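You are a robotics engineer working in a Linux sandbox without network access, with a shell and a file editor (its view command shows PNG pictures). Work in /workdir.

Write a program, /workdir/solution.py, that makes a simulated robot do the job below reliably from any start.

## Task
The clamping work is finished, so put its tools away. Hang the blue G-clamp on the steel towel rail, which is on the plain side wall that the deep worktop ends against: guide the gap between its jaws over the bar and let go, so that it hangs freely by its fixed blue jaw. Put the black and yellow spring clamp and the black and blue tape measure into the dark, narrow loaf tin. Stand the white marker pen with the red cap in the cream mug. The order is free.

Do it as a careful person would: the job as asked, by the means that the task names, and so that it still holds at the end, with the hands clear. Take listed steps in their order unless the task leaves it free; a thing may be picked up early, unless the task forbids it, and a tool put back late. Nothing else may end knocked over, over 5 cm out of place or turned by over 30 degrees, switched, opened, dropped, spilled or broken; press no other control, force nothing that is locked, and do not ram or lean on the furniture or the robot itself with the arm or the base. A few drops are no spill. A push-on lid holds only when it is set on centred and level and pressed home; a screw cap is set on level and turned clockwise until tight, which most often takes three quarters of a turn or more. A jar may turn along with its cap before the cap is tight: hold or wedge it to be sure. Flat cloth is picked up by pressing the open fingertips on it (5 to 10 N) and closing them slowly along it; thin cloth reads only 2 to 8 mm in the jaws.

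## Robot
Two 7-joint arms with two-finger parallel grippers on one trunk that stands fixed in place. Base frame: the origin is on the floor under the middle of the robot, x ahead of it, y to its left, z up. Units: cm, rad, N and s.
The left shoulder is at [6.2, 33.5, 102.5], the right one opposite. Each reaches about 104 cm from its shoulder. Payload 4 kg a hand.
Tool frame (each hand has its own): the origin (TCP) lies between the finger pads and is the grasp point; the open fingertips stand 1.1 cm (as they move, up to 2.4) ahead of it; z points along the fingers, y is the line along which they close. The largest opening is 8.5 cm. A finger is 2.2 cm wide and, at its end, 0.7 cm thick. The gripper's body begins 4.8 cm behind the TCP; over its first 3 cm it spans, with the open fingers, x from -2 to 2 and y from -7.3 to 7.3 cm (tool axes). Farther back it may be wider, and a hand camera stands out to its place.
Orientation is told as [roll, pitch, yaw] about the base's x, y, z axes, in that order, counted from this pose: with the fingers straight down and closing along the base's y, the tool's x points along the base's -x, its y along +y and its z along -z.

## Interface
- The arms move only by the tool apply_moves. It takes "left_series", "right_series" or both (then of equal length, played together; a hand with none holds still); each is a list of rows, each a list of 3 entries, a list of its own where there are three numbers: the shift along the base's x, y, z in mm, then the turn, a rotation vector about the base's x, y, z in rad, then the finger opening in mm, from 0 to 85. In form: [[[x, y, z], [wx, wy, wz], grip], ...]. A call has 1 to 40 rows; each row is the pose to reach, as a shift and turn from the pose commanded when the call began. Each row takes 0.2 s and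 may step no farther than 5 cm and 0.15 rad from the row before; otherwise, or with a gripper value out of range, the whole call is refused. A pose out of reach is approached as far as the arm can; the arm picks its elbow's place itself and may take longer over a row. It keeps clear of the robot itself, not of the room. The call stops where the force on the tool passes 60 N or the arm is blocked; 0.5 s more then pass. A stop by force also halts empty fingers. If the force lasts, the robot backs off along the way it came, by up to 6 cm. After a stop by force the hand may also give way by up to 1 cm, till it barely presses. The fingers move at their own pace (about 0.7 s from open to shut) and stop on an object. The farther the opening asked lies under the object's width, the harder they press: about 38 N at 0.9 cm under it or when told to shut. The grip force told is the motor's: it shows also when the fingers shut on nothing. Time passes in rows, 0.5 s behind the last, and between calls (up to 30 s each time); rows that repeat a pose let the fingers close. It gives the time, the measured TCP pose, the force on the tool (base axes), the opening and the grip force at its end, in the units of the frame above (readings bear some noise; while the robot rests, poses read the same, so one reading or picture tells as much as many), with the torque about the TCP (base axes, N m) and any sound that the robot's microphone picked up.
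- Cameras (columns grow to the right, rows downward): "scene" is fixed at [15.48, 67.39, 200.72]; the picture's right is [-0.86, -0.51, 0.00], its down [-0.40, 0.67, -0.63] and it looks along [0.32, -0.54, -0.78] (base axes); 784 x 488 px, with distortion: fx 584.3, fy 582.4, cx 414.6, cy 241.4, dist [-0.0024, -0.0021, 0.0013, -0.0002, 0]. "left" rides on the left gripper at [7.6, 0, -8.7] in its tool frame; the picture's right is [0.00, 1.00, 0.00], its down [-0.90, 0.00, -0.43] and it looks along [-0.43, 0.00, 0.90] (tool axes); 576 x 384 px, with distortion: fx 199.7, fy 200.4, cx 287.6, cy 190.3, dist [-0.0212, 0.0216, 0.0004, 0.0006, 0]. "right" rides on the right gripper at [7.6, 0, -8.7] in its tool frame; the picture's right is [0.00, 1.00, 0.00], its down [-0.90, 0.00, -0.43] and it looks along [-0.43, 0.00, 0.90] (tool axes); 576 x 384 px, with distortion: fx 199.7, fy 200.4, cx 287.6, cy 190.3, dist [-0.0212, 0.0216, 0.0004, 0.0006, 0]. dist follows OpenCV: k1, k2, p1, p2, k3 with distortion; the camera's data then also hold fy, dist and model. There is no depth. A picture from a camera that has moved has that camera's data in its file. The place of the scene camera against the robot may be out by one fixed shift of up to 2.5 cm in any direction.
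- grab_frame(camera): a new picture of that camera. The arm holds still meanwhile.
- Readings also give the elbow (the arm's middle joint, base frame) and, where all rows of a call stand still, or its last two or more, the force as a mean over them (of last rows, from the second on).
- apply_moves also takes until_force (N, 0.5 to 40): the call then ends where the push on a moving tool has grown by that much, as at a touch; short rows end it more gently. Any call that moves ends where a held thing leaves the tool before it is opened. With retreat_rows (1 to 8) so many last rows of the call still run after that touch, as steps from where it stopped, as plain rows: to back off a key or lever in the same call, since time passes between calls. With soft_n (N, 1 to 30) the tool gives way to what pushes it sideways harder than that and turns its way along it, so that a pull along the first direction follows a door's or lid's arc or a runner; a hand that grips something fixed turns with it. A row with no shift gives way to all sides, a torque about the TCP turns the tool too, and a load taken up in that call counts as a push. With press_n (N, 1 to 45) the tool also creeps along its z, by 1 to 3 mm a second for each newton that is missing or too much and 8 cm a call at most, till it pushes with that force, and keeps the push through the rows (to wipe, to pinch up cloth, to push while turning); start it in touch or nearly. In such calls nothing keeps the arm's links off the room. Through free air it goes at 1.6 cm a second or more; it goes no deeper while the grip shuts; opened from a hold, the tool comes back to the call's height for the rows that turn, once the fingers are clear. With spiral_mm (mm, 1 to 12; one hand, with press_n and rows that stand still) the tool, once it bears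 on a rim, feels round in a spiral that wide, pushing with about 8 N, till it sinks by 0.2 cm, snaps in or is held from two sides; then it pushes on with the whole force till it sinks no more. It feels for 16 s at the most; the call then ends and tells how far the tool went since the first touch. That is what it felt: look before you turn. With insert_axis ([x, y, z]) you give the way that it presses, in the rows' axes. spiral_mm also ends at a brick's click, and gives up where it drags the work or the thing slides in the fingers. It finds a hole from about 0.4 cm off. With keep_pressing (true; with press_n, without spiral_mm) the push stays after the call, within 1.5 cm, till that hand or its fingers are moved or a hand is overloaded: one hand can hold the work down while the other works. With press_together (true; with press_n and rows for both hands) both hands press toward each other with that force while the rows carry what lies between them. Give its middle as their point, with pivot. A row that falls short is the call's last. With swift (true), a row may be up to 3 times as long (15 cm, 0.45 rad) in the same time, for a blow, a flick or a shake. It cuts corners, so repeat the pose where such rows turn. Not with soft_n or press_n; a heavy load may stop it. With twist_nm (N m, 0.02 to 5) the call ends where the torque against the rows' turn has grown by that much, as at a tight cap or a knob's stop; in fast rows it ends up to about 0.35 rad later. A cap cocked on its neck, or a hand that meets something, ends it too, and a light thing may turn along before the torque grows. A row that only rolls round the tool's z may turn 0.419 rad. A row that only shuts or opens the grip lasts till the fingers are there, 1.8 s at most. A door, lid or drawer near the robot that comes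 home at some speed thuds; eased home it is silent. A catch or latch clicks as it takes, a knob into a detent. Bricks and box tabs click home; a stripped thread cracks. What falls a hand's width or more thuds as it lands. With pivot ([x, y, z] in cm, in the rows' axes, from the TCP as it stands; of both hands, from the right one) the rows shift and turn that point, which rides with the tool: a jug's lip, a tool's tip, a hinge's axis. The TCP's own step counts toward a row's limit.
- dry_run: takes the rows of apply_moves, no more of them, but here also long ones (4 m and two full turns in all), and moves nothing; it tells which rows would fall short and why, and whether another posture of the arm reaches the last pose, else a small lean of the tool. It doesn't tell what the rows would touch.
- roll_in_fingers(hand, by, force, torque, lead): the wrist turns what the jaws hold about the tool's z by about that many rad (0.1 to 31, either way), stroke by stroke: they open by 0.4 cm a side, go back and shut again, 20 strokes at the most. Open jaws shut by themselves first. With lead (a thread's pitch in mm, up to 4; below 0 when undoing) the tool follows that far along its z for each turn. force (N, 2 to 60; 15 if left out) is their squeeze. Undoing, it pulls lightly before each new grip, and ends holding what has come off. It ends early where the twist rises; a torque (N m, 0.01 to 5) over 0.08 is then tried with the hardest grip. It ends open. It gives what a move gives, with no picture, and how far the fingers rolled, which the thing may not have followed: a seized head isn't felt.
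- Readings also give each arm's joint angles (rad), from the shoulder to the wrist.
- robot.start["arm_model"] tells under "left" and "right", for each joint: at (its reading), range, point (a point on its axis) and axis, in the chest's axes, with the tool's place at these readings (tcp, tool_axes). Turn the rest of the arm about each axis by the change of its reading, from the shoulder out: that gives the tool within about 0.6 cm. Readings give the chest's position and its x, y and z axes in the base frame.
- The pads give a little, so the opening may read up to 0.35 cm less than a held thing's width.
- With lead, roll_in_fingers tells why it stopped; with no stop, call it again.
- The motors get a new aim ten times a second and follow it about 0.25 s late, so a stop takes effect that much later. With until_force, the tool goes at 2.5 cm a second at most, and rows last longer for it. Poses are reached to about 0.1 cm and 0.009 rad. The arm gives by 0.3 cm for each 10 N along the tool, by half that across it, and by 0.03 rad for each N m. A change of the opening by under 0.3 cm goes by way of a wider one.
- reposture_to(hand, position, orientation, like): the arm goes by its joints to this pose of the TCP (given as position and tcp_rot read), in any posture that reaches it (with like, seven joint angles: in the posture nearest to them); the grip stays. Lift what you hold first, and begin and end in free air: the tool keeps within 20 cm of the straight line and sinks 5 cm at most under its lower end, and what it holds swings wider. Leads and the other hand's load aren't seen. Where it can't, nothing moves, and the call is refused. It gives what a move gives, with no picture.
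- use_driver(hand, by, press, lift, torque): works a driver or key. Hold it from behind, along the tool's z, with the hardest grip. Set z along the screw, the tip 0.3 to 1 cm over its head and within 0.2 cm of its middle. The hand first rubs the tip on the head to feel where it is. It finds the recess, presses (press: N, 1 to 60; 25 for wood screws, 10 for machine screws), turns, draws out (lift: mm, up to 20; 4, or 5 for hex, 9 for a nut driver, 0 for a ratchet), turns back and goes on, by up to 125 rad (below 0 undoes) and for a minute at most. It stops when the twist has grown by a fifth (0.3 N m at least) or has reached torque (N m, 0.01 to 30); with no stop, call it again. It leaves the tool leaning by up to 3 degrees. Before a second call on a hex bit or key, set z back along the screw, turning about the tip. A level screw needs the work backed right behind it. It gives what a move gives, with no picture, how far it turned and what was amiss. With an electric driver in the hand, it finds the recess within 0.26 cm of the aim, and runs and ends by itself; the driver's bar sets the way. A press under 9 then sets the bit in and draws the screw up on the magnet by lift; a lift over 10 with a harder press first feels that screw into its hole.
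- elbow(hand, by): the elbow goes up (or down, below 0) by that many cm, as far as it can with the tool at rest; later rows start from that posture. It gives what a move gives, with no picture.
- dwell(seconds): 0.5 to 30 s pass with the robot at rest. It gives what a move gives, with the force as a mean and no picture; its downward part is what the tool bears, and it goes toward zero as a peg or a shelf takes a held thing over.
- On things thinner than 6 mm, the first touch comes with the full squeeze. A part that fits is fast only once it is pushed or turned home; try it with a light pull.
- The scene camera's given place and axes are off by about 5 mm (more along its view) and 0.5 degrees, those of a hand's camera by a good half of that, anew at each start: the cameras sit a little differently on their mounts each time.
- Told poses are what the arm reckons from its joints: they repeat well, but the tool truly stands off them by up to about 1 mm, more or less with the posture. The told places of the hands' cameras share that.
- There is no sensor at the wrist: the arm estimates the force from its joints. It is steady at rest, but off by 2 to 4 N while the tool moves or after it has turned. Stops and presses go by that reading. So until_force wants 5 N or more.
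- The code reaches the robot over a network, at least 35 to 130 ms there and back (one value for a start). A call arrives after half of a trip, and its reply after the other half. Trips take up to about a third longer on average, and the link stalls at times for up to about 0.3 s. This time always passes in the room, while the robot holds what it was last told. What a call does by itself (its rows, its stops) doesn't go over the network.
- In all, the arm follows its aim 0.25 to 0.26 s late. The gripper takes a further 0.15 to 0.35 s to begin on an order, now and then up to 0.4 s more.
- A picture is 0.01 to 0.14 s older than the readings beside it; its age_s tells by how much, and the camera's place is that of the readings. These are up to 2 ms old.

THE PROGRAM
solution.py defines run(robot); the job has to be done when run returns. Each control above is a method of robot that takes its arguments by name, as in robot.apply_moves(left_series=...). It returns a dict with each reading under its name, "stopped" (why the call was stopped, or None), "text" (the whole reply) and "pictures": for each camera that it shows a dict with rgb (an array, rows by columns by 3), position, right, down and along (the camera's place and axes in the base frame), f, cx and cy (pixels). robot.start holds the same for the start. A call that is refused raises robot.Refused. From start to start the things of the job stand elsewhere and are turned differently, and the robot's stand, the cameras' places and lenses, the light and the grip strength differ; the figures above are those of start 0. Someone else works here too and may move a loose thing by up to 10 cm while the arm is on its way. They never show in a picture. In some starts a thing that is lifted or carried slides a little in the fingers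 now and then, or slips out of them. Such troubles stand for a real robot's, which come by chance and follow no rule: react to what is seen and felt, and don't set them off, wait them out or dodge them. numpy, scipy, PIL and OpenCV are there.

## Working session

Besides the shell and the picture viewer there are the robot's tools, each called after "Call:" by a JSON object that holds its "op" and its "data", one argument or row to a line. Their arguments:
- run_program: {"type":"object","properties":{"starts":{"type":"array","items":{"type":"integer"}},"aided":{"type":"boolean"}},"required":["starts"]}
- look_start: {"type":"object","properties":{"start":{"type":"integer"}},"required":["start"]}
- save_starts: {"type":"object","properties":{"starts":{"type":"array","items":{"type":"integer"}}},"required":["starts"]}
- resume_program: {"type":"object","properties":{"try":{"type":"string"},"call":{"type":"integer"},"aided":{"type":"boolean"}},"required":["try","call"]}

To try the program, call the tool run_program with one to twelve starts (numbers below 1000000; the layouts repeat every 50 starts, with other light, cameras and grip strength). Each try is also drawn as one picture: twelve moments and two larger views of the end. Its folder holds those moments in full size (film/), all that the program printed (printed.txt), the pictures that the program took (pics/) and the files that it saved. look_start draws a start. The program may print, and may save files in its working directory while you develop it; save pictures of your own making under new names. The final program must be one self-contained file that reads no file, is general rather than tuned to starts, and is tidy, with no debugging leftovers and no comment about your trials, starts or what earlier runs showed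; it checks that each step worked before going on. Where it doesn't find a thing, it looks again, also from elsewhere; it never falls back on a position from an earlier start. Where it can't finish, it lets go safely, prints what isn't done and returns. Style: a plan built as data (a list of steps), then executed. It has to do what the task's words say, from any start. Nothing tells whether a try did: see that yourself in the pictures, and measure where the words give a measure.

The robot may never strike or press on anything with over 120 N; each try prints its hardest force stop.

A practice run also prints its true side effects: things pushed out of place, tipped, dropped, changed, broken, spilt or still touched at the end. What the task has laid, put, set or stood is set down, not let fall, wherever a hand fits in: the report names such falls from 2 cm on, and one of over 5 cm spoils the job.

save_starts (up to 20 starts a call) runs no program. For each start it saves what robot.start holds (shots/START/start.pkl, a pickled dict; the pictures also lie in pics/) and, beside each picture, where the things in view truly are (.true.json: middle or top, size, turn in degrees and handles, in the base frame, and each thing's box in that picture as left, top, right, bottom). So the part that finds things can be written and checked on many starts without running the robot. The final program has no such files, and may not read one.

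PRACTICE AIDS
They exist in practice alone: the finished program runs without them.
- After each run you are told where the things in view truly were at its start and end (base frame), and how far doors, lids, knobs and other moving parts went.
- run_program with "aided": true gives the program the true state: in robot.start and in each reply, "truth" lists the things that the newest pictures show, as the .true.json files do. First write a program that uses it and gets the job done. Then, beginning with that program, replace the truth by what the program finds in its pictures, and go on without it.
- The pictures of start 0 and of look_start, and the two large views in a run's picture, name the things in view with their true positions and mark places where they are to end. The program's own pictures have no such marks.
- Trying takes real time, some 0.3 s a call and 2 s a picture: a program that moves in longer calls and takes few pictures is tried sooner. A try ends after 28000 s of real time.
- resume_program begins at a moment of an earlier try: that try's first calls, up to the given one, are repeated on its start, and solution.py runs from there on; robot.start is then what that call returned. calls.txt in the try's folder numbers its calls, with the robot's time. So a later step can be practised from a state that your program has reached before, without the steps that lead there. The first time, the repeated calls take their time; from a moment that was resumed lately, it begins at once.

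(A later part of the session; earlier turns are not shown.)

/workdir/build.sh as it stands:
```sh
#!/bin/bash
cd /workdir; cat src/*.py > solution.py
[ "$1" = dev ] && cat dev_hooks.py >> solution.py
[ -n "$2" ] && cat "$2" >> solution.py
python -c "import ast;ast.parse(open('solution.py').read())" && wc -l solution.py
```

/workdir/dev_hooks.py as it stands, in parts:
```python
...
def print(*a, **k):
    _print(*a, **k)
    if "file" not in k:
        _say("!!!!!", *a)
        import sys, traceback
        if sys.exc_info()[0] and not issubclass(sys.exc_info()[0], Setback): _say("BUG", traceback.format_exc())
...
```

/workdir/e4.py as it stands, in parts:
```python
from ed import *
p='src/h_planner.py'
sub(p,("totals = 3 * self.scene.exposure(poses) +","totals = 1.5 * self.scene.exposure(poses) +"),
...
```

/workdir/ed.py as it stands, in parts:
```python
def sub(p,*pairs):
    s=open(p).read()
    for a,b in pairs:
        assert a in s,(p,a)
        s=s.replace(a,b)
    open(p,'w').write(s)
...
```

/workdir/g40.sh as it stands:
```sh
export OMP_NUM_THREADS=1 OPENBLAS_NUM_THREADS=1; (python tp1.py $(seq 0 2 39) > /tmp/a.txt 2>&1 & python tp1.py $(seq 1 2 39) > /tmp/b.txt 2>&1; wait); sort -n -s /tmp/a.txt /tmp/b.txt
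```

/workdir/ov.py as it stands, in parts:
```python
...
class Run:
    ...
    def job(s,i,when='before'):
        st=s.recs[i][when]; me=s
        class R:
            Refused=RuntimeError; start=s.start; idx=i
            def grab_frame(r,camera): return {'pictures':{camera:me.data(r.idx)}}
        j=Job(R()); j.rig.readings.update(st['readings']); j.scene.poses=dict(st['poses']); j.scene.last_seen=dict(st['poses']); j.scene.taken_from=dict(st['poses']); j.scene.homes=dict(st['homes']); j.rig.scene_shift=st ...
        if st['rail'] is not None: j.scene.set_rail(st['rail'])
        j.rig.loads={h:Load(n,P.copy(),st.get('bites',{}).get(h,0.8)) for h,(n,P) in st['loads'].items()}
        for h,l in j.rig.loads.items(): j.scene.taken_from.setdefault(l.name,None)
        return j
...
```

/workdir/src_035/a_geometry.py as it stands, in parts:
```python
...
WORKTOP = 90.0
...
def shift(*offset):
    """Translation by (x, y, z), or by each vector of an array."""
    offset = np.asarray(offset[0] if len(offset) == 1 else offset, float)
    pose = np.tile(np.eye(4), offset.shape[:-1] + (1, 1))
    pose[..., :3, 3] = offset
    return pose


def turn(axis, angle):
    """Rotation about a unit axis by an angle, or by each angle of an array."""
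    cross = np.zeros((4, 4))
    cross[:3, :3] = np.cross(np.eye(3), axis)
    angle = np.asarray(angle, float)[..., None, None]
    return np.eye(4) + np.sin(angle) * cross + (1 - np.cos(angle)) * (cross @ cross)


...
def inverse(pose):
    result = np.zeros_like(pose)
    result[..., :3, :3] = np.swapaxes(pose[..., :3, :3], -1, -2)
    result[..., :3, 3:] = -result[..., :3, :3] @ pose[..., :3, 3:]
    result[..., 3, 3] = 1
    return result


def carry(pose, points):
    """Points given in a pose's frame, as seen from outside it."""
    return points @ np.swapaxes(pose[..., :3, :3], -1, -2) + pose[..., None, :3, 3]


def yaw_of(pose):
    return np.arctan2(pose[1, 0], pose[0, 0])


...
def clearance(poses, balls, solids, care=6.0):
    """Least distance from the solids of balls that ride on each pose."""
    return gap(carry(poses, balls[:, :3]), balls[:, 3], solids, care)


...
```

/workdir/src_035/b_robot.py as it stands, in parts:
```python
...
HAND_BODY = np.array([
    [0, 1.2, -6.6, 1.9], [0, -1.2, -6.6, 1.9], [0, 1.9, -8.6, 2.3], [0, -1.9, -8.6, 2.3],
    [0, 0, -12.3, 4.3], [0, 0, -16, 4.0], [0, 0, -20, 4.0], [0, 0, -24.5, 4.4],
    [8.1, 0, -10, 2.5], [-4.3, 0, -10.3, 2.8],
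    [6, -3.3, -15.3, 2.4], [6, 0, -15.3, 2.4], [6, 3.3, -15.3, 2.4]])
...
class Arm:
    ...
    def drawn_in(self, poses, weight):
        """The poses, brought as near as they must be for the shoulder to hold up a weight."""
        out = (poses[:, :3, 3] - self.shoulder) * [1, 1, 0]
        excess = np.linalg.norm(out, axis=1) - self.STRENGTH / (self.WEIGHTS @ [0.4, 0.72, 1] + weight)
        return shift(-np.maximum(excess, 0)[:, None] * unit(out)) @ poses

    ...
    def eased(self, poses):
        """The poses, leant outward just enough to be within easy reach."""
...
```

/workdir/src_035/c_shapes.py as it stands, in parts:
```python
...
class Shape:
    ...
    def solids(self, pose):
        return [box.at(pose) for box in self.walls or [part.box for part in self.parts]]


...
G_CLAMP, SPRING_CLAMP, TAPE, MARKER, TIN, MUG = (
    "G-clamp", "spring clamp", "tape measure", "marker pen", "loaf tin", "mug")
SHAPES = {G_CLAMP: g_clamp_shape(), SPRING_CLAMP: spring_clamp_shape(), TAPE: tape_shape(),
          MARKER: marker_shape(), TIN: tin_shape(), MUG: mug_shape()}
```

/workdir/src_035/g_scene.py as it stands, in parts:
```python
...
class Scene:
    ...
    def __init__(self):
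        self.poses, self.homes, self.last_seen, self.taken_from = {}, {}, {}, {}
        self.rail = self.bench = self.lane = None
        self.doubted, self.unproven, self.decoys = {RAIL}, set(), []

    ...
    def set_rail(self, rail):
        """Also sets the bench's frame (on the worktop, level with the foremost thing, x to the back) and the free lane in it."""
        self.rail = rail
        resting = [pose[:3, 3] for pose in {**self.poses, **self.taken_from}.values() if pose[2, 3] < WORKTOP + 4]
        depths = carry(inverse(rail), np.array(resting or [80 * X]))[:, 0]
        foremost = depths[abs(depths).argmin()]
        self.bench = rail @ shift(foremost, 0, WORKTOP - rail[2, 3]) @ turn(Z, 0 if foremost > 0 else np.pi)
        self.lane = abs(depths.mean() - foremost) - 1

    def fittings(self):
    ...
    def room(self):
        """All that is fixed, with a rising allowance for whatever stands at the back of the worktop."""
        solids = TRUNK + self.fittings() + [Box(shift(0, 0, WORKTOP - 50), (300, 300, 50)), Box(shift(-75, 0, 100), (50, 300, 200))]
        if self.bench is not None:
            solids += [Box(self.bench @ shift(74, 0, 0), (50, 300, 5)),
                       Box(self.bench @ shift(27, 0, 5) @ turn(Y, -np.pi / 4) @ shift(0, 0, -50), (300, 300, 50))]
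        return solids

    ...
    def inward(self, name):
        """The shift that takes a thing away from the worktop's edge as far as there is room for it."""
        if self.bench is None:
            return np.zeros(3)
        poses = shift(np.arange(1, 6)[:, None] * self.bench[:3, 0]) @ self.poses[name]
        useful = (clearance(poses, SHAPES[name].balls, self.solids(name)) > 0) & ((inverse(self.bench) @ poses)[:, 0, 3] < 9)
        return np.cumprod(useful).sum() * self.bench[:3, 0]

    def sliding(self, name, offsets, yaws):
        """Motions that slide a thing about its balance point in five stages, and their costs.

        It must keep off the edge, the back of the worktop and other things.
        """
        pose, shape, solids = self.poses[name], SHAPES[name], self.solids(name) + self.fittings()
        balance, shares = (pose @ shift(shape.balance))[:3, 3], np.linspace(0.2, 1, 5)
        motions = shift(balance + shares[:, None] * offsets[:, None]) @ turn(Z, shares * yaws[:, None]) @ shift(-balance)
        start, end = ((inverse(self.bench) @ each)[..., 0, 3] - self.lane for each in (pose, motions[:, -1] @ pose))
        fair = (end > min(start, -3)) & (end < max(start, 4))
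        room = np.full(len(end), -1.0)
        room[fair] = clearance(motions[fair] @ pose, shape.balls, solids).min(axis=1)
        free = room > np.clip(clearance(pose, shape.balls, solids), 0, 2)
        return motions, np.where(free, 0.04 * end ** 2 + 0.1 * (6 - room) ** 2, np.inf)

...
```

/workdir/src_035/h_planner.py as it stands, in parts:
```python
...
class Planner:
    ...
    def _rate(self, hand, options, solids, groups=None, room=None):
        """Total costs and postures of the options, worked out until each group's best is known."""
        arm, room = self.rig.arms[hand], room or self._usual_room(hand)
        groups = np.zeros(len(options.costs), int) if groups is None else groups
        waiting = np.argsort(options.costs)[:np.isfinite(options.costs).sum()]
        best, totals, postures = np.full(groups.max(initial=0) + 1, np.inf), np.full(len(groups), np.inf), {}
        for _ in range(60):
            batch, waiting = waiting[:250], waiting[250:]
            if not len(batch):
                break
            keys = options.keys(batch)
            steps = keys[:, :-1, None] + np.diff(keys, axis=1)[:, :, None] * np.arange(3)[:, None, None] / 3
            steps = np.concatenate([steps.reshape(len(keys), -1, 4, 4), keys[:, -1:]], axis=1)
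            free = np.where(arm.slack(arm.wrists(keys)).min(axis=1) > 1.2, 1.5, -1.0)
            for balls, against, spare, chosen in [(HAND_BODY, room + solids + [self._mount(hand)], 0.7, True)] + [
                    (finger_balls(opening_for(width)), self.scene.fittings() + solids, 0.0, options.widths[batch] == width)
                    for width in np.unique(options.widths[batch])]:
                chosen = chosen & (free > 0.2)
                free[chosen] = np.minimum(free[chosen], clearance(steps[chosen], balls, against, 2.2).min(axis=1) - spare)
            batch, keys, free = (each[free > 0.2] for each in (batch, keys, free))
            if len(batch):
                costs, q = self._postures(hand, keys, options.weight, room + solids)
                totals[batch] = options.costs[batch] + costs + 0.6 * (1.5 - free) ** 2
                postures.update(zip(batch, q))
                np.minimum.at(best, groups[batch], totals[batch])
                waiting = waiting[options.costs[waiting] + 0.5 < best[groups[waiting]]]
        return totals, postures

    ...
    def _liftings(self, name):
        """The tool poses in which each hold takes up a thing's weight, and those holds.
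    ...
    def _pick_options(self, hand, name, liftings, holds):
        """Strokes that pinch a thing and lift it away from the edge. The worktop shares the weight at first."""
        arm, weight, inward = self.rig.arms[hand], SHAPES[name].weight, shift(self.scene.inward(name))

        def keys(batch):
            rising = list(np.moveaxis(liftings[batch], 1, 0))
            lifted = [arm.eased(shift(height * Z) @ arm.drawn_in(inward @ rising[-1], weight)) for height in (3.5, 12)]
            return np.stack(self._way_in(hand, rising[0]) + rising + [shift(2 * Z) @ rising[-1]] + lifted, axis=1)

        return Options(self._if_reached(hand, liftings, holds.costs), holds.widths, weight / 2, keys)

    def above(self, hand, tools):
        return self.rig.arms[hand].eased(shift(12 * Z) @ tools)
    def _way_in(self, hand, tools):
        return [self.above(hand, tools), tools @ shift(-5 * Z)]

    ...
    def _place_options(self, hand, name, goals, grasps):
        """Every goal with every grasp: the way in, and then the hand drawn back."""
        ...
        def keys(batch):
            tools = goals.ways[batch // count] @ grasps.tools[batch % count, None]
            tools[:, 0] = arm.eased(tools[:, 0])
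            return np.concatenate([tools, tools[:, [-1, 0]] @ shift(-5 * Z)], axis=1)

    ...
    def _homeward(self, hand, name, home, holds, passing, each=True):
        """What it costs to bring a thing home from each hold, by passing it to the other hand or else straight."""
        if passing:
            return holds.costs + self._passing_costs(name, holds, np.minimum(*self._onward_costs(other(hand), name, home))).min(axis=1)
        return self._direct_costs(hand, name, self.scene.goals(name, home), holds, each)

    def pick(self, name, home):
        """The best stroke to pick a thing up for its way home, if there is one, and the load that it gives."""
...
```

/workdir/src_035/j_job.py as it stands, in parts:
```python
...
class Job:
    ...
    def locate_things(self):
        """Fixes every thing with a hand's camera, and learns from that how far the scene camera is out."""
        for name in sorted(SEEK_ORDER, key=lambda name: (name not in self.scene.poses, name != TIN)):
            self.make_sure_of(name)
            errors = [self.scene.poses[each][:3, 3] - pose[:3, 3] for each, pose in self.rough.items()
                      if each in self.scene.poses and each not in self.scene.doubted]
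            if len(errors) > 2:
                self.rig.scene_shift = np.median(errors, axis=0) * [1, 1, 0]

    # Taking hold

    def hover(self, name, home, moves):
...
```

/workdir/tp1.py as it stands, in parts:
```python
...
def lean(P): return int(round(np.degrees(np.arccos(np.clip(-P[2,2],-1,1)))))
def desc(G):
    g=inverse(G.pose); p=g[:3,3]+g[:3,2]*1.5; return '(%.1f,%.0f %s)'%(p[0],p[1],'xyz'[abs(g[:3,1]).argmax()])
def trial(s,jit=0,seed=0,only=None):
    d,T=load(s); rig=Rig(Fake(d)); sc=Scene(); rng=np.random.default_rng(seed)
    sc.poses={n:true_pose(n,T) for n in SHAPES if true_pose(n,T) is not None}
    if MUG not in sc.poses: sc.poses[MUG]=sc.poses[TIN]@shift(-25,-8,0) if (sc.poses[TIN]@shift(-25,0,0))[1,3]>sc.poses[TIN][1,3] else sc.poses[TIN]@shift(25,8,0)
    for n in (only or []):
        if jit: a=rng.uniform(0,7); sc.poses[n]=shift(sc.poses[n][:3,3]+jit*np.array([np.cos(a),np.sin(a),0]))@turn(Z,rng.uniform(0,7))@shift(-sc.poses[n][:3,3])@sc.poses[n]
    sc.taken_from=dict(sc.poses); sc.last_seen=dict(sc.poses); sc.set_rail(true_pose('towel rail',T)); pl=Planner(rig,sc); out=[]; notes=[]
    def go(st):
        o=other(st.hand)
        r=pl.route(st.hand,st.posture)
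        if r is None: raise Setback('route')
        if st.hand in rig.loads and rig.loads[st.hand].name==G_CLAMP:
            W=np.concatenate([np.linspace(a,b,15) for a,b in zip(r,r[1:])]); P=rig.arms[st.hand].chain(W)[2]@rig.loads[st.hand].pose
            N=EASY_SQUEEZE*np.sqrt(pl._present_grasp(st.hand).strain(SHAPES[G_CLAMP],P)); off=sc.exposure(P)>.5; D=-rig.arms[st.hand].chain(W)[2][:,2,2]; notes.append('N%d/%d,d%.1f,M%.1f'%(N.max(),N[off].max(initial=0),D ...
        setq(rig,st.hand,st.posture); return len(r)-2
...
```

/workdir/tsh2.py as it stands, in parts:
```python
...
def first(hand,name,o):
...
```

```bash
cd /workdir && cat > t_a.py <<'E'
from ov import *
import warnings; warnings.simplefilter("ignore")
from tp1 import lean,desc
for run,i,name,home in (('035_start225',26,MARKER,MUG),('035_start208',9,SPRING_CLAMP,TIN),('035_start218',11,SPRING_CLAMP,TIN)):
  r=Run(run); j=r.job(i,'after'); p=j.planner
  T={t['name']:t for t in r.recs[i]['truth']}
  print(run,{n:(P[:3,3].round(1),round(np.degrees(yaw_of(P)))) for n,P in j.scene.poses.items()}, j.scene.inward(name))
  for inw in (1,0):
    if not inw: j.scene.inward=lambda n: np.zeros(3)
    hand='left'
    liftings,holds=p._liftings(name); options=p._pick_options(hand,name,liftings,holds)
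    holds.costs,post=p._rate(hand,options,j.scene.solids(name),np.arange(len(holds.costs)))
    good=np.argsort(holds.costs)[:min(120,np.isfinite(holds.costs).sum())]
    print(' inward',inw,len(holds.costs),'pickable',len(good), sorted(set((holds.tools[good][:,:3,3]+1.5*holds.tools[good][:,:3,2])[:,0].round())))
    st,G=p.pick(name,home); print('  ',st and (st.cost,lean(st.keys[2]),desc(G)))
E
python t_a.py; python ov.py 035_start218 5 6 9 10 11 12
```

```text
035_start225 {'G-clamp': (array([65.7, 20.7, 91. ]), 136), 'mug': (array([24.1, 71. , 90. ]), -45), 'loaf tin': (array([45.6, 52.4, 90. ]), 135), 'marker pen': (array([19.3, 60.8, 90.9]), 142), 'spring clamp': (array([48.1, 50.7, 91.6]), -41), 'tape measure': (array([40.1, 57.2, 93.7]), 44)} [3.54 3.53 0.  ]
 inward 1 330 pickable 42 [np.float64(-5.0), np.float64(-4.0)]
   None
 inward 0 330 pickable 120 [np.float64(-5.0), np.float64(-4.0), np.float64(3.0), np.float64(4.0), np.float64(5.0)]
   (np.float64(0.9822715495850152), 24, '(4.8,0 y)')
035_start208 {'G-clamp': (array([65.3, 23.5, 91. ]), 64), 'mug': (array([22.4, 73.4, 90. ]), 163), 'spring clamp': (array([42.9, 35.8, 91.2]), -45), 'tape measure': (array([28.4, 47.6, 93.3]), -178), 'loaf tin': (array([45.3, 52.5, 90. ]), 135), 'marker pen': (array([ 6. , 69.7, 90.9]), 119)} [2.13 2.11 0.  ]
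 inward 1 618 pickable 120 [np.float64(-5.0), np.float64(-2.0), np.float64(-1.0)]
   None
 inward 0 618 pickable 120 [np.float64(-5.0), np.float64(-2.0), np.float64(-1.0), np.float64(1.0)]
   (np.float64(5.252376204082025), 17, '(-2.1,-3 y)')
035_start218 {'G-clamp': (array([66.6, 26.4, 91. ]), 4), 'mug': (array([31.2, 66.1, 90. ]), 51), 'spring clamp': (array([41.2, 38.9, 91.2]), 6), 'tape measure': (array([34.7, 53.7, 93.3]), -49), 'loaf tin': (array([49. , 55.7, 90. ]), 135), 'marker pen': (array([17.9, 80. , 90.9]), -21)} [3.57 3.5  0.  ]
 inward 1 618 pickable 120 [np.float64(-2.0), np.float64(1.0)]
   None
 inward 0 618 pickable 120 [np.float64(-2.0), np.float64(1.0)]
   None
```

View /workdir/view/o.png

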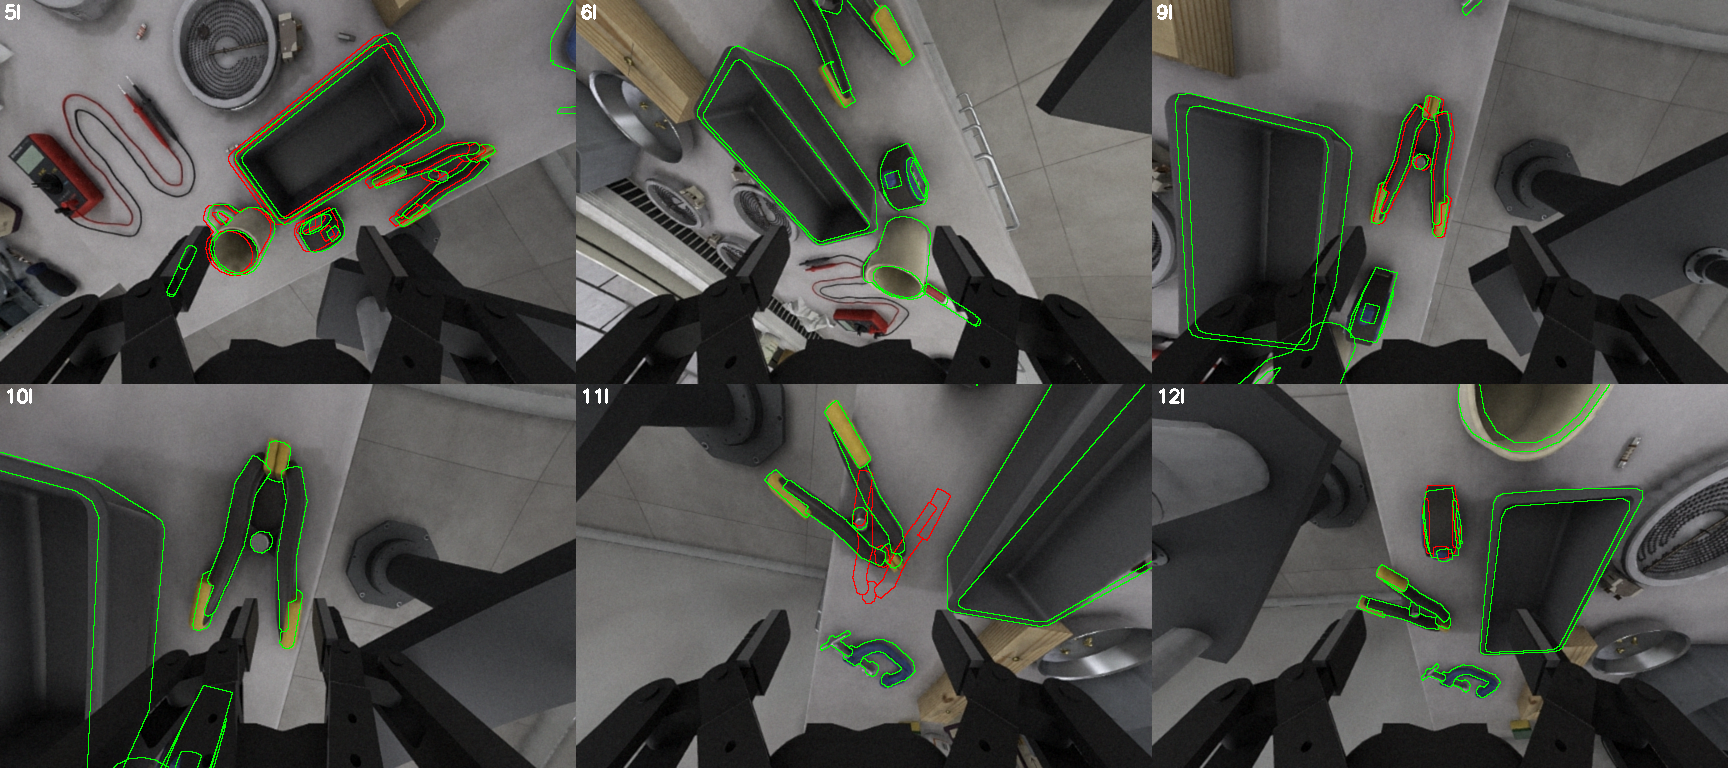

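```bash
cd /workdir && cat > t_a.py <<'E'
from ov import *
import warnings; warnings.simplefilter("ignore")
from tp1 import lean,desc
for run,i,name,home in (('035_start218',11,SPRING_CLAMP,TIN),('035_start208',9,SPRING_CLAMP,TIN)):
    r=Run(run); j=r.job(i,'after'); p=j.planner
    hand='left'
    liftings,holds=p._liftings(name); options=p._pick_options(hand,name,liftings,holds)
    holds.costs,post=p._rate(hand,options,j.scene.solids(name),np.arange(len(holds.costs)))
    print('pickable',np.isfinite(holds.costs).sum())
    good=np.argsort(holds.costs)[:np.isfinite(holds.costs).sum()]
    goals=j.scene.goals(name,home); print('goals',len(goals.costs),goals.costs.min())
    t0=time.time(); t=p._homeward(hand,name,home,holds[good[:120]],False,each=False); print(np.sort(t)[:3],time.time()-t0)
    t0=time.time(); t=p._homeward(hand,name,home,holds[good],False,each=True); print(np.sort(t)[:3],time.time()-t0, np.argsort(t)[:10])
    for k in list(range(0,len(good),12)):
        g=good[k]; print(k,(holds.tools[g][:3,3]+1.5*holds.tools[g][:3,2]).round(1),holds.tools[g][:3,2].round(2),holds.widths[g],holds.costs[g].round(1),t[k])
    o=p._place_options(hand,name,goals,holds[good[:120]]); print('finite',np.isfinite(o.costs).sum())
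E
python t_a.py
```

```text
pickable 333
goals 6850 0.21337557978942964
[inf inf inf] 4.144524335861206
[inf inf inf] 4.775671720504761 [0 1 2 3 4 5 6 7 8 9]
0 [-2.1 -2.7 -0.2] [ 0.  0. -1.] 1.5 0.7 inf
12 [-2.1  2.7  0. ] [-0.2   0.05 -0.98] 1.5 1.2 inf
24 [ 1.1  0.  -0.7] [ 0.21  0.   -0.98] 5.95 1.3 inf
36 [-2.   2.7  0.2] [-0.4   0.09 -0.91] 1.5 1.5 inf
48 [ 1.   0.  -0.5] [ 0.  0. -1.] 5.95 1.7 inf
60 [-2.1  2.7  0. ] [ 0.2  -0.05 -0.98] 1.5 1.8 inf
72 [-2.2  2.7  0.2] [ 0.4  -0.09 -0.91] 1.5 2.0 inf
84 [-2.1 -2.7  0. ] [ 0.  0. -1.] 1.5 2.1 inf
96 [-2.   2.7  0.2] [-0.4   0.09 -0.91] 1.5 2.5 inf
108 [-2.1  2.7  0.2] [-0.2   0.05 -0.98] 1.5 2.7 inf
120 [-2.1 -2.7  0.3] [ 0.  0. -1.] 1.5 2.9 inf
132 [-2.  -2.7  0.5] [-0.2  -0.05 -0.98] 1.5 3.4 inf
144 [ 1.   0.  -0.1] [ 0.  0. -1.] 5.95 3.7 inf
156 [-2.1  2.7  0.5] [ 0. -0. -1.] 1.5 4.2 inf
168 [-2.4  2.8  0.6] [ 0.4  -0.09 -0.91] 1.5 4.5 inf
180 [-5.2 -3.5  0. ] [-0.2  -0.05 -0.98] 1.5 4.7 inf
192 [-5.2 -3.5 -0.2] [ 0.  0. -1.] 1.5 5.0 inf
204 [-5.2 -3.5 -0.2] [ 0.  0. -1.] 1.5 5.1 inf
216 [-5.2 -3.5  0.2] [-0.2  -0.05 -0.98] 1.5 5.3 inf
228 [-5.2  3.5  0.2] [-0.2   0.05 -0.98] 1.5 5.4 inf
240 [-5.2  3.5  0.2] [-0.2   0.05 -0.98] 1.5 5.5 inf
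252 [-5.2 -3.5  0.2] [ 0.2   0.05 -0.98] 1.5 6.0 inf
264 [-5.4 -3.5  0.4] [ 0.4   0.09 -0.91] 1.5 6.2 inf
276 [-5.1  3.5  0.5] [-0.2   0.05 -0.98] 1.5 6.6 inf
288 [-5.4  3.5  0.4] [ 0.4  -0.09 -0.91] 1.5 6.9 inf
300 [-5.3 -3.5  0.7] [ 0.2   0.05 -0.98] 1.5 7.2 inf
312 [-4.7  3.4  0.7] [-0.57  0.13 -0.81] 1.5 7.7 inf
324 [-4.8 -3.4  0.9] [-0.4  -0.09 -0.91] 1.5 8.4 inf
finite 744424
pickable 177
goals 6850 0.21337557978942964
[inf inf inf] 3.222809314727783
[inf inf inf] 3.787306070327759 [0 1 2 3 4 5 6 7 8 9]
0 [-2.1 -2.7 -0.2] [ 0.  0. -1.] 1.5 0.5 inf
12 [-2.1 -2.7  0. ] [-0.4  -0.09 -0.91] 1.5 1.2 inf
24 [-2.1 -2.7  0. ] [ 0.  0. -1.] 1.5 1.6 inf
36 [-2.1 -2.7  0. ] [ 0.  0. -1.] 1.5 1.9 inf
48 [-1.7 -2.6  0.5] [-0.57 -0.13 -0.81] 1.5 2.3 inf
60 [-2.3 -2.7  0.4] [ 0.4   0.09 -0.91] 1.5 3.1 inf
72 [-2.2 -2.7  0.5] [ 0.2   0.05 -0.98] 1.5 3.6 inf
84 [-5.2 -3.5  0. ] [-0.2  -0.05 -0.98] 1.5 4.4 inf
96 [-5.2 -3.5 -0.1] [ 0.2   0.05 -0.98] 1.5 4.8 inf
108 [-5.1 -3.5  0.1] [-0.57 -0.13 -0.81] 1.5 5.1 inf
120 [-5.  -3.5  0.3] [-0.57 -0.13 -0.81] 1.5 5.3 inf
132 [-5.  -3.5  0.2] [-0.72 -0.17 -0.67] 1.5 5.7 inf
144 [-4.9 -3.4  0.6] [-0.4  -0.09 -0.91] 1.5 6.3 inf
156 [-4.9 -3.4  0.6] [-0.4  -0.09 -0.91] 1.5 7.0 inf
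168 [-4.3 -3.3  0.8] [-0.72 -0.17 -0.67] 1.5 8.0 inf
finite 784070
```

```bash
cd /workdir && grep -n "def drawn_in" -A12 src/b_robot.py; grep -n "def eased" -A10 src/b_robot.py; grep -n "def hand_balls" -B22 -A14 src/b_robot.py; python - <<'E'
from ed import *
sub('src/h_planner.py',
("""        arm, weight, inward = self.rig.arms[hand], SHAPES[name].weight, shift(self.scene.inward(name))

        def keys(batch):
            rising = list(np.moveaxis(liftings[batch], 1, 0))
            lifted = [arm.eased(shift(height * Z) @ arm.drawn_in(inward @ rising[-1], weight)) for height in (3.5, 12)]
            return np.stack(self._way_in(hand, rising[0]) + rising + [shift(2 * Z) @ rising[-1]] + lifted, axis=1)
""","""        arm, weight, inward = self.rig.arms[hand], SHAPES[name].weight, shift(self.scene.inward(name))
        solids = self.scene.solids(name)

        def keys(batch):
            rising = list(np.moveaxis(liftings[batch], 1, 0))
            free = clearance(shift(2.5 * Z) @ inward @ rising[-1], HAND_BODY, solids, 2.0) > 1.2
            safer = arm.drawn_in(np.where(free[:, None, None], inward, np.eye(4)) @ rising[-1], weight)
            lifted = [arm.eased(shift(height * Z) @ safer) for height in (3.5, 12)]
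            return np.stack(self._way_in(hand, rising[0]) + rising + [shift(2 * Z) @ rising[-1]] + lifted, axis=1)
"""),
("""Strokes that pinch a thing and lift it away from the edge. The worktop shares the weight at first.""",
 """Strokes that pinch a thing and lift it, away from the edge if there is room. The worktop shares the weight at first."""),
("""        \"\"\"Total costs and postures of the options, worked out until each group's best is known.\"\"\"
""","""        \"\"\"Total costs and postures of the options, worked out until each group's best is known.

        Each batch takes in the most promising ones, and a thinning sample of the rest.
        \"\"\"
"""),
("""            batch, waiting = waiting[:250], waiting[250:]
            if not len(batch):
                break
""","""            if not len(waiting):
                break
            ranks = np.arange(min(len(waiting), 250))
            ranks += ((len(waiting) - len(ranks)) * (ranks / 250) ** 4).astype(int)
            batch, waiting = waiting[ranks], np.delete(waiting, ranks)
"""))
sub('src/g_scene.py',
("""        self.rail = self.bench = self.lane = None
""","""        self.rail = self.bench = self.lane = self.length = None
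"""),
("""        \"\"\"Also sets the bench's frame (on the worktop, level with the foremost thing, x to the back) and the free lane in it.\"\"\"
""","""        \"\"\"Also sets the bench's frame (on the worktop, level with the foremost thing, x to the back) and the free lane in it.

        The worktop is known to reach as far from the rail as things rest on it.
        \"\"\"
"""),
("""        depths = carry(inverse(rail), np.array(resting or [80 * X]))[:, 0]
""","""        depths, lengths, _ = carry(inverse(rail), np.array(resting or [80 * X])).T
"""),
("""        self.lane = abs(depths.mean() - foremost) - 1
""","""        self.lane, self.length = abs(depths.mean() - foremost) - 1, lengths.max()
"""),
("""        It must keep off the edge, the back of the worktop and other things.
""","""        It must keep off the edges, the back of the worktop and other things.
"""),
("""        fair = (end > min(start, -3)) & (end < max(start, 4))
""","""        lengths = (inverse(self.rail) @ motions[:, -1] @ pose)[:, 1, 3]
        fair = (end > min(start, -3)) & (end < max(start, 4)) & (lengths < self.length - 1)
"""))
E
grep -n "set_rail" src/*.py
```

```text
114:    def drawn_in(self, poses, weight):
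115-        """The poses, brought as near as they must be for the shoulder to hold up a weight."""
116-        out = (poses[:, :3, 3] - self.shoulder) * [1, 1, 0]
117-        excess = np.linalg.norm(out, axis=1) - self.STRENGTH / (self.WEIGHTS @ [0.4, 0.72, 1] + weight)
118-        return shift(-np.maximum(excess, 0)[:, None] * unit(out)) @ poses
119-
120-    def wrists(self, poses):
121-        return poses[..., :3, 3] - self.hand * poses[..., :3, 2]
122-
123-    def slack(self, wrists):
124-        """How far each wrist is from being too far from, or too near to, the shoulder."""
125-        span = np.linalg.norm(wrists - self.shoulder, axis=-1)
126-        return np.minimum(self.upper + self.fore - span, span - 25.0)
128:    def eased(self, poses):
129-        """The poses, leant outward just enough to be within easy reach."""
130-        axes = unit(np.cross(poses[:, :3, 3] - self.shoulder, Z))
131-        poses = poses.copy()
132-        for _ in range(5):
133-            lean = spin(0.06 * axes * (self.slack(self.wrists(poses)) < 2.5)[:, None])
134-            poses[:, :3, :3] = lean[:, :3, :3] @ poses[:, :3, :3]
135-        return poses
136-
137-    def margin(self, q):
138-        """Least angle left to a joint's end."""
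17-    return np.sqrt(5.75 ** 2 - (opening / 2 - 0.57) ** 2) - 3.3
18-
19-
20-def finger_joints(opening):
21-    """Places (y, z) of one finger's tip, knuckle and crank."""
22-    tip, inner = fingertip(opening), opening / 2
23-    swing = np.arctan2(tip + 3.3, inner - 0.57) - 0.99
24-    return np.array([[inner, tip], [inner + 2.5, tip - 5.1], [3.06 + 3.17 * np.cos(swing), 3.17 * np.sin(swing) - 8.35]])
25-
26-
27-def finger_balls(opening, spacing=1.3):
28-    """Balls along the edges of both fingers and their linkages."""
29-    tip, knuckle, crank = finger_joints(opening)
30-    outlines = [(1.1, 0.0, [tip - [0, 3.7], tip]),
31-                (1.1, 0.0, [tip + [0.7, 0], tip + [0.7, -0.3]]),
32-                (0.6, 0.55, [tip + [0.8, -1.2], tip + [0.8, -4.0]]),
33-                (1.1, 0.65, [tip + [1.3, -4.5], knuckle]),
34-                (1.3, 0.7, [knuckle, crank])]
35-    return np.vstack([beads([[sx * half, sy * y, z] for y, z in line], radius, spacing)
36-                      for half, radius, line in outlines for sx in (-1, 1) for sy in (-1, 1)])
37-
38-
39:def hand_balls(opening):
40-    """A few generous balls around the whole hand."""
41-    tip, knuckle, crank = finger_joints(opening)
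42-    line = [tip + [0.4, -0.8], tip + [0.8, -3.8], knuckle - [0.5, 0], crank]
43-    return np.vstack([beads([[0, side * y, z] for y, z in line], 1.4, 1.9) for side in (-1, 1)] + [HAND_BODY])
44-
45-
46-def hand_outline(opening):
47-    """Balls that fill what the hand can hide from a camera."""
48-    palm = [beads([[1.3, -2.6, z], [1.3, 2.6, z]], 1.1, 0.7) for z in (-5.5, -6.5)]
49-    return np.vstack([finger_balls(opening, 0.6) * [0.55, 1, 1, 0.55] + [0, 0, 0, 0.55], HAND_BODY] + palm)
50-
51-
52-class Arm:
53-    """Kinematics of one arm; every method works on whole arrays of postures or poses."""
src/g_scene.py:82:    def set_rail(self, rail):
src/i_eyes.py:129:            self.scene.set_rail(pose)
```

```bash
cd /workdir && python - <<'E'
from ed import *
sub('src/g_scene.py',
("""    def set_rail(self, rail):
        \"\"\"Also sets the bench's frame (on the worktop, level with the foremost thing, x to the back) and the free lane in it.

        The worktop is known to reach as far from the rail as things rest on it.
        \"\"\"
        self.rail = rail
        resting = [pose[:3, 3] for pose in {**self.poses, **self.taken_from}.values() if pose[2, 3] < WORKTOP + 4]
        depths, lengths, _ = carry(inverse(rail), np.array(resting or [80 * X])).T
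        foremost = depths[abs(depths).argmin()]
        self.bench = rail @ shift(foremost, 0, WORKTOP - rail[2, 3]) @ turn(Z, 0 if foremost > 0 else np.pi)
""","""    def outline_bench(self):
        \"\"\"Sets the bench's frame (on the worktop, level with the foremost thing, x to the back) and the free lane in it.

        The worktop is known to reach as far from the rail as things rest on it.
        \"\"\"
        resting = [pose[:3, 3] for pose in {**self.poses, **self.taken_from}.values() if pose[2, 3] < WORKTOP + 4]
        depths, lengths, _ = carry(inverse(self.rail), np.array(resting or [80 * X])).T
        foremost = depths[abs(depths).argmin()]
        self.bench = self.rail @ shift(foremost, 0, WORKTOP - self.rail[2, 3]) @ turn(Z, 0 if foremost > 0 else np.pi)
"""))
sub('src/i_eyes.py',("""            self.scene.set_rail(pose)
""","""            self.scene.rail = pose
            self.scene.outline_bench()
"""))
sub('src/j_job.py',("""                self.rig.scene_shift = np.median(errors, axis=0) * [1, 1, 0]
""","""                self.rig.scene_shift = np.median(errors, axis=0) * [1, 1, 0]
        if self.scene.rail is not None:
            self.scene.outline_bench()
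"""))
E
sed -i "s/j.scene.set_rail(st\['rail'\])/j.scene.rail=st['rail']; j.scene.outline_bench()/" ov.py
sed -i "s/sc.set_rail(true_pose('towel rail',T))/sc.rail=true_pose('towel rail',T); sc.outline_bench()/" tp1.py
grep -ln set_rail *.py
cat > t_a.py <<'E'
from ov import *
import warnings; warnings.simplefilter("ignore")
from tp1 import lean,desc
for run,i,name,home in (('035_start225',26,MARKER,MUG),('035_start208',9,SPRING_CLAMP,TIN),('035_start218',11,SPRING_CLAMP,TIN)):
  r=Run(run); j=r.job(i,'after'); p=j.planner; t=time.time()
  st,G=p.pick(name,home); print(run,j.scene.length,st and (st.cost,lean(st.keys[2]),desc(G)),time.time()-t)
E
python t_a.py; time ONLY=sp ./g40.sh | cut -c1-150
```

```text
gmap.py
land.py
mkres.py
solution.py
t3.py
tdrag.py
tp2.py
tp4.py
tsh.py
tsh2.py
035_start225 105.5122625190642 (np.float64(1.4659989163465954), 25, '(4.8,0 y)') 0.9224252700805664
035_start208 117.79626154515634 (np.float64(5.266229660286501), 13, '(-2.1,-3 y)') 12.172343969345093
035_start218 116.68469860687405 (np.float64(5.199563070750406), 12, '(-2.1,-3 y)') 16.031814575195312
0 | sp:L(-2.1,-3 y) l24 r0 c6.5 b1.10 put l40 c6.1 z3.9 v1 10s | 
1 | sp:L(-2.1,-3 y) l12 r0 c4.8 b1.20 put l24 c4.4 z3.1 v1 15s | 
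2 | sp:L(-2.1,-3 y) l13 r5 c7.4 b0.97 put l44 c6.5 z4.9 v1 11s | 
3 | sp:L(-2.1,-3 y) l24 r0 c5.0 b1.10 put l33 c4.7 z3.2 v0 16s | 
4 | sp:L(-2.1,-3 y) l24 r0 c5.1 b1.10 put l33 c4.8 z3.2 v0 22s | 
5 | sp:L(-2.1,3 y) l12 r0 c5.2 b1.20 put l32 c5.0 z4.2 v1 16s | 
6 | sp:L(-2.1,-3 y) l12 r0 c5.6 b1.20 put l24 c4.7 z3.1 v2 18s | 
7 | sp:L(-2.1,3 y) l24 r0 c5.4 b1.10 put l31 c4.5 z3.3 v1 19s | 
8 | sp:L(-2.1,-3 y) l12 r0 c5.5 b1.20 put l24 c4.7 z3.1 v2 14s | 
9 | sp:L(-2.1,-3 y) l12 r0 c5.1 b1.20 put l24 c4.7 z3.1 v1 14s | 
10 | sp:L(-2.1,3 y) l12 r0 c5.3 b1.20 put l24 c4.8 z3.1 v1 18s | 
11 | sp:L(-2.1,-3 y) l12 r0 c5.3 b1.20 put l24 c4.9 z3.1 v1 21s | 
12 | sp:R(-2.1,-3 y) l24 r0 c5.3 b1.10 put l33 c4.6 z3.2 v2 15s | 
13 | sp:L(-2.2,-3 y) l36 r0 c4.8 b1.01 put l39 c4.1 z3.3 v1 15s | 
14 | sp:L(-2.1,-3 y) l12 r0 c4.6 b1.20 put l24 c4.3 z3.1 v1 19s | 
15 | sp:L(-2.1,-3 y) l12 r0 c5.0 b1.20 put l24 c4.7 z3.1 v1 12s | 
16 | sp:L(-2.1,3 y) l24 r0 c4.9 b1.10 put l33 c4.6 z3.2 v1 18s | 
17 | sp:L(-2.1,3 y) l24 r0 c5.3 b1.10 put l42 c4.7 z4.0 v1 16s | 
18 | sp:L(-2.1,-3 y) l13 r5 c5.4 b0.97 put l24 c4.6 z3.1 v1 13s | 
19 | sp:L(-2.1,-3 y) l24 r0 c5.0 b1.10 put l33 c4.7 z3.2 v0 16s | 
20 | sp:L(-2.1,-3 y) l24 r0 c5.1 b1.10 put l33 c4.7 z3.2 v0 11s | 
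21 | sp:L(-2.1,-3 y) l12 r0 c5.2 b1.20 put l24 c4.6 z3.1 v1 18s | 
22 | sp:R(-2.1,-3 y) l24 r0 c5.1 b1.20 put l31 c4.8 z3.3 v1 16s | 
23 | sp:R(-2.1,-3 y) l24 r0 c4.6 b1.10 put l31 c3.9 z3.3 v1 9s | 
24 | sp:L(-2.1,-3 y) l24 r0 c5.0 b1.10 put l33 c4.7 z3.2 v0 11s | 
25 | sp:L(-2.1,3 y) l12 r0 c5.1 b1.20 put l24 c4.7 z3.1 v1 21s | 
26 | sp:L(-2.1,-3 y) l24 r0 c5.0 b1.10 put l33 c4.7 z3.2 v0 12s | 
27 | sp:L(-2.1,3 y) l17 r11 c6.1 b0.65 put l31 c4.3 z3.0 v1 9s | 
28 | sp:L(-2.1,-3 y) l12 r0 c5.4 b1.20 put l24 c4.7 z3.1 v1 12s | 
29 | sp:L(-2.1,-3 y) l12 r0 c5.0 b1.20 put l24 c4.7 z3.1 v1 18s | 
30 | sp:L(-2.1,-3 y) l12 r0 c5.2 b1.20 put l24 c4.6 z3.1 v1 18s | 
31 | sp:L(-2.1,-3 y) l24 r0 c5.1 b1.10 put l31 c4.5 z3.3 v1 17s | 
32 | sp:L(-2.1,-3 y) l24 r0 c5.1 b1.10 put l33 c4.7 z3.2 v1 19s | 
33 | sp:L(-2.2,-3 y) l36 r0 c5.0 b1.01 put l39 c4.4 z3.3 v1 13s | 
34 | sp:L(-2.1,-3 y) l17 r11 c5.6 b0.65 put l31 c4.6 z3.0 v0 11s | 
35 | sp:L(-2.1,-3 y) l24 r0 c5.0 b1.10 put l33 c4.7 z3.2 v0 11s | 
36 | sp:L(-2.1,-3 y) l24 r0 c5.1 b1.10 put l31 c4.5 z3.3 v1 17s | 
37 | sp:L(-2.2,-3 y) l36 r0 c5.0 b1.01 put l39 c4.1 z3.3 v1 17s | 
38 | sp:L(-2.1,-3 y) l12 r0 c5.2 b1.20 put l24 c4.7 z3.1 v1 12s | 
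39 | sp:L(-2.1,-3 y) l12 r0 c5.1 b1.20 put l24 c4.7 z3.1 v1 11s | 
real	5m13.627s
user	9m58.497s
sys	0m12.717s
```

```bash
cd /workdir && grep -n set_rail mkres.py; ls /tmp/*.txt; (ONLY=G- ./g40.sh > g_new.txt; ONLY=ma ./g40.sh > m_new.txt) ; cut -c1-210 g_new.txt; grep -c . m_new.txt; grep "FAIL\|TURN\|DRAG\|>" m_new.txt | cut -c1-200
```

```text
13:    if st["rail"] is not None: job.scene.set_rail(st["rail"])
/tmp/a.txt
/tmp/b.txt
/tmp/d1.txt
/tmp/d2.txt
/tmp/g1.txt
/tmp/g2.txt
0 | G-:TURNr(w7.7 l24 c-21.7 7cm -59deg) R(-3.6,0 x) l42 r0 c9.8 rear78 b0.76 put l86 c6.3 sk-35 v4 15s | N9/1,d0.1,M0.0
1 | G-:DRAGl(w-2.0 l46 c3.5 13cm 0deg) TURNl(w7.7 l24 c-13.8 2cm 149deg) L(-3.6,0 x) l30 r0 c11.1 rear78 b0.84 >R(-0.2,1 y) e0.0(9,30) put l88 c4.0 sk35 v3 36s | N6/0,d0.0,M0.0 N3/2,d0.3,M0.0
2 | G-:TURNr(w2.2 l36 c-20.5 6cm -134deg) R(-3.6,0 x) l18 r0 c9.0 rear78 b0.94 put l90 c5.5 sk12 v6 14s | N13/9,d0.1,M0.0
3 | G-:L(-3.6,0 x) l42 r0 c10.1 rear78 b0.76 put l86 c6.1 sk-35 v4 7s | N10/5,d0.1,M0.0
4 | G-:R(-3.6,0 x) l18 r0 c8.3 rear65 b0.94 put l89 c4.6 sk0 v7 6s | N13/7,d0.2,M0.0
5 | G-:TURNl(w7.7 l24 c-23.9 12cm -75deg) TURNl(w7.7 l0 c-15.5 2cm -119deg) R(-3.6,0 x) l30 r0 c6.8 rear78 b0.84 put l88 c4.0 sk0 v4 31s | N14/2,d0.0,M0.2
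6 | G-:TURNl(w7.7 l0 c-21.1 4cm -165deg) R(-3.6,0 x) l30 r0 c8.3 rear78 b0.84 put l87 c5.4 sk12 v5 23s | N11/6,d0.3,M0.0
7 | G-:L(-3.6,0 x) l18 r0 c9.2 rear78 b0.94 put l87 c5.6 sk-35 v1 9s | N9/8,d0.1,M0.0
8 | G-:L(-3.6,0 x) l42 r0 c9.7 rear78 b0.76 put l87 c6.1 sk-25 v4 11s | N9/9,d0.1,M0.0
9 | G-:R(-3.6,0 x) l30 r0 c8.4 rear78 b0.84 put l89 c4.7 sk12 v4 8s | N12/2,d0.0,M1.5
10 | G-:L(-3.6,0 x) l42 r0 c12.0 rear65 b0.76 >R(-1.1,1 y) e0.0(8,25) put l76 c3.7 sk35 v5 10s | N18/0,d0.0,M0.0 N5/4,d0.3,M0.0
11 | G-:R(-3.6,0 x) l30 r0 c7.2 rear78 b0.84 put l88 c4.4 sk0 v3 6s | N13/5,d0.2,M0.0
12 | G-:R(-3.6,0 x) l6 r0 c7.1 rear78 b1.04 put l87 c4.6 sk-12 v6 6s | N11/9,d0.2,M0.0
13 | G-:TURNr(w2.2 l36 c-25.1 6cm -74deg) R(-3.6,0 x) l30 r0 c6.6 rear78 b0.84 put l88 c3.8 sk0 v3 17s | N12/6,d0.3,M0.0
14 | G-:TURNr(w7.7 l0 c-8.3 11cm -60deg) L(-3.6,0 x) l18 r0 c10.5 rear78 b0.94 >R(-0.7,1 y) e0.0(3,25) put l88 c3.5 sk25 v6 25s | N6/0,d0.0,M0.0 N12/1,d0.1,M0.0
15 | G-:L(-3.6,0 x) l30 r0 c7.6 rear78 b0.84 put l87 c4.3 sk-25 v3 10s | N11/4,d0.1,M0.0
16 | G-:TURNr(w7.7 l0 c-12.3 0cm -30deg) L(-3.6,0 x) l42 r0 c9.7 rear78 b0.76 put l87 c5.9 sk-25 v3 26s | N12/1,d0.1,M0.0
17 | G-:R(-3.6,0 x) l42 r0 c7.5 rear78 b0.76 put l88 c4.3 sk0 v7 8s | N12/1,d0.1,M0.3
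18 | G-:TURNl(w7.7 l0 c-21.4 7cm 135deg) R(-3.6,0 x) l30 r0 c8.5 rear78 b0.84 put l89 c4.7 sk12 v4 22s | N12/2,d0.0,M1.4
19 | G-:TURNr(w7.7 l0 c-18.0 0cm 59deg) L(-3.6,0 x) l18 r0 c10.4 rear78 b0.94 >R(-0.7,1 y) e0.0(6,27) put l88 c3.5 sk25 v5 29s | N7/0,d0.0,M0.0 N12/1,d0.1,M0.0
20 | G-:DRAGl(w-2.0 l33 c2.6 19cm 0deg) L(0.3,1 y) l13 r5 c20.1 b0.41 >R(-3.6,-0 x) e1.0(-8,33) put l87 c4.0 sk25 v7 33s | N4/1,d0.3,M0.0 N6/4,d0.1,M0.0
21 | G-:R(-3.6,0 x) l6 r0 c7.3 rear78 b1.04 put l89 c3.5 sk-12 v3 9s | N9/8,d0.1,M0.0
22 | G-:R(-3.6,0 x) l30 r0 c8.1 rear78 b0.84 put l89 c4.8 sk12 v9 8s | N12/8,d0.2,M0.0
23 | G-:TURNr(w7.7 l0 c-9.0 10cm -164deg) L(-3.6,0 x) l30 r0 c10.5 rear78 b0.84 >R(0.4,1 y) e0.0(3,28) put l88 c3.5 sk35 v5 34s | N6/0,d0.0,M0.0 N5/1,d0.2,M0.0
24 | G-:TURNl(w7.7 l0 c-21.4 2cm 60deg) L(-3.6,0 x) l42 r0 c8.9 rear78 b0.76 put l87 c5.6 sk-25 v5 24s | N11/2,d0.1,M0.0
25 | G-:R(-3.6,0 x) l30 r0 c8.4 rear78 b0.84 put l87 c5.5 sk12 v5 10s | N11/5,d0.2,M0.2
26 | G-:L(-3.6,0 x) l42 r0 c11.7 rear78 b0.76 >R(-0.2,1 y) e0.0(5,26) put l88 c3.8 sk35 v5 13s | N6/0,d0.0,M0.0 N2/1,d0.1,M0.0
27 | G-:L(-3.6,0 x) l6 r0 c10.8 rear78 b1.04 >R(0.4,1 y) e0.2(2,33) put l88 c3.9 sk35 v6 15s | N13/0,d0.0,M0.0 N1/1,d0.2,M0.0
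28 | G-:L(-3.6,0 x) l42 r0 c8.4 rear78 b0.76 put l87 c4.9 sk-12 v6 20s | N16/1,d0.1,M0.0
29 | G-:L(-3.6,0 x) l18 r0 c10.7 rear78 b0.94 >R(0.8,1 y) e0.0(2,28) put l96 c3.7 sk25 v6 16s | N7/0,d0.0,M0.0 N4/1,d0.2,M0.0
30 | G-:R(-3.6,0 x) l18 r0 c7.6 rear78 b0.94 put l89 c3.8 sk0 v3 7s | N10/6,d0.0,M0.0
31 | G-:TURNl(w2.2 l24 c-28.6 5cm -45deg) R(-3.6,0 x) l30 r0 c6.6 rear78 b0.84 put l88 c3.8 sk0 v5 21s | N14/4,d0.1,M0.0
32 | G-:R(-3.6,0 x) l6 r0 c7.9 rear78 b1.04 put l89 c3.9 sk-12 v4 7s | N11/7,d0.0,M0.0
33 | G-:TURNl(w2.2 l36 c-9.4 9cm -74deg) R(-3.6,0 x) l42 r0 c7.5 rear78 b0.76 put l88 c4.1 sk0 v4 20s | N10/9,d0.0,M0.0
34 | G-:L(-3.6,0 x) l30 r0 c11.4 rear78 b0.84 >R(0.4,1 y) e0.6(-2,24) put l88 c4.2 sk35 v5 15s | N7/6,d0.0,M0.0 N1/1,d0.3,M0.3
35 | G-:R(-3.6,0 x) l42 r0 c8.6 rear78 b0.76 put l87 c5.0 sk-25 v5 10s | N13/1,d0.1,M0.0
36 | G-:L(-3.6,0 x) l42 r0 c11.0 rear78 b0.76 >R(-0.2,1 y) e0.2(9,33) put l88 c3.6 sk35 v4 10s | N7/0,d0.0,M0.0 N3/2,d0.2,M0.0
37 | G-:R(-3.6,0 x) l42 r0 c7.7 rear78 b0.76 put l88 c4.3 sk0 v6 7s | N10/2,d0.1,M1.0
38 | G-:TURNl(w7.7 l0 c-22.9 8cm 149deg) L(-3.6,0 x) l30 r0 c7.8 rear78 b0.84 put l87 c4.6 sk-25 v4 22s | N10/9,d0.1,M0.0
39 | G-:TURNl(w7.7 l12 c-23.2 2cm 89deg) L(-3.6,0 x) l42 r0 c9.0 rear78 b0.76 put l87 c5.4 sk-25 v3 18s | N14/6,d0.2,M0.0
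40
7 | ma: FAIL no grasp of the marker pen leads to the mug 11s | 
15 | ma: FAIL no grasp of the marker pen leads to the mug 8s | 
17 | ma:L(-4.6,-0 y) l12 r11 c5.3 b0.37 >R(4.6,-0 y) e0.0(0,27) put l88 c1.0 v1 8s | 
28 | ma: FAIL no grasp of the marker pen leads to the mug 9s | 
```

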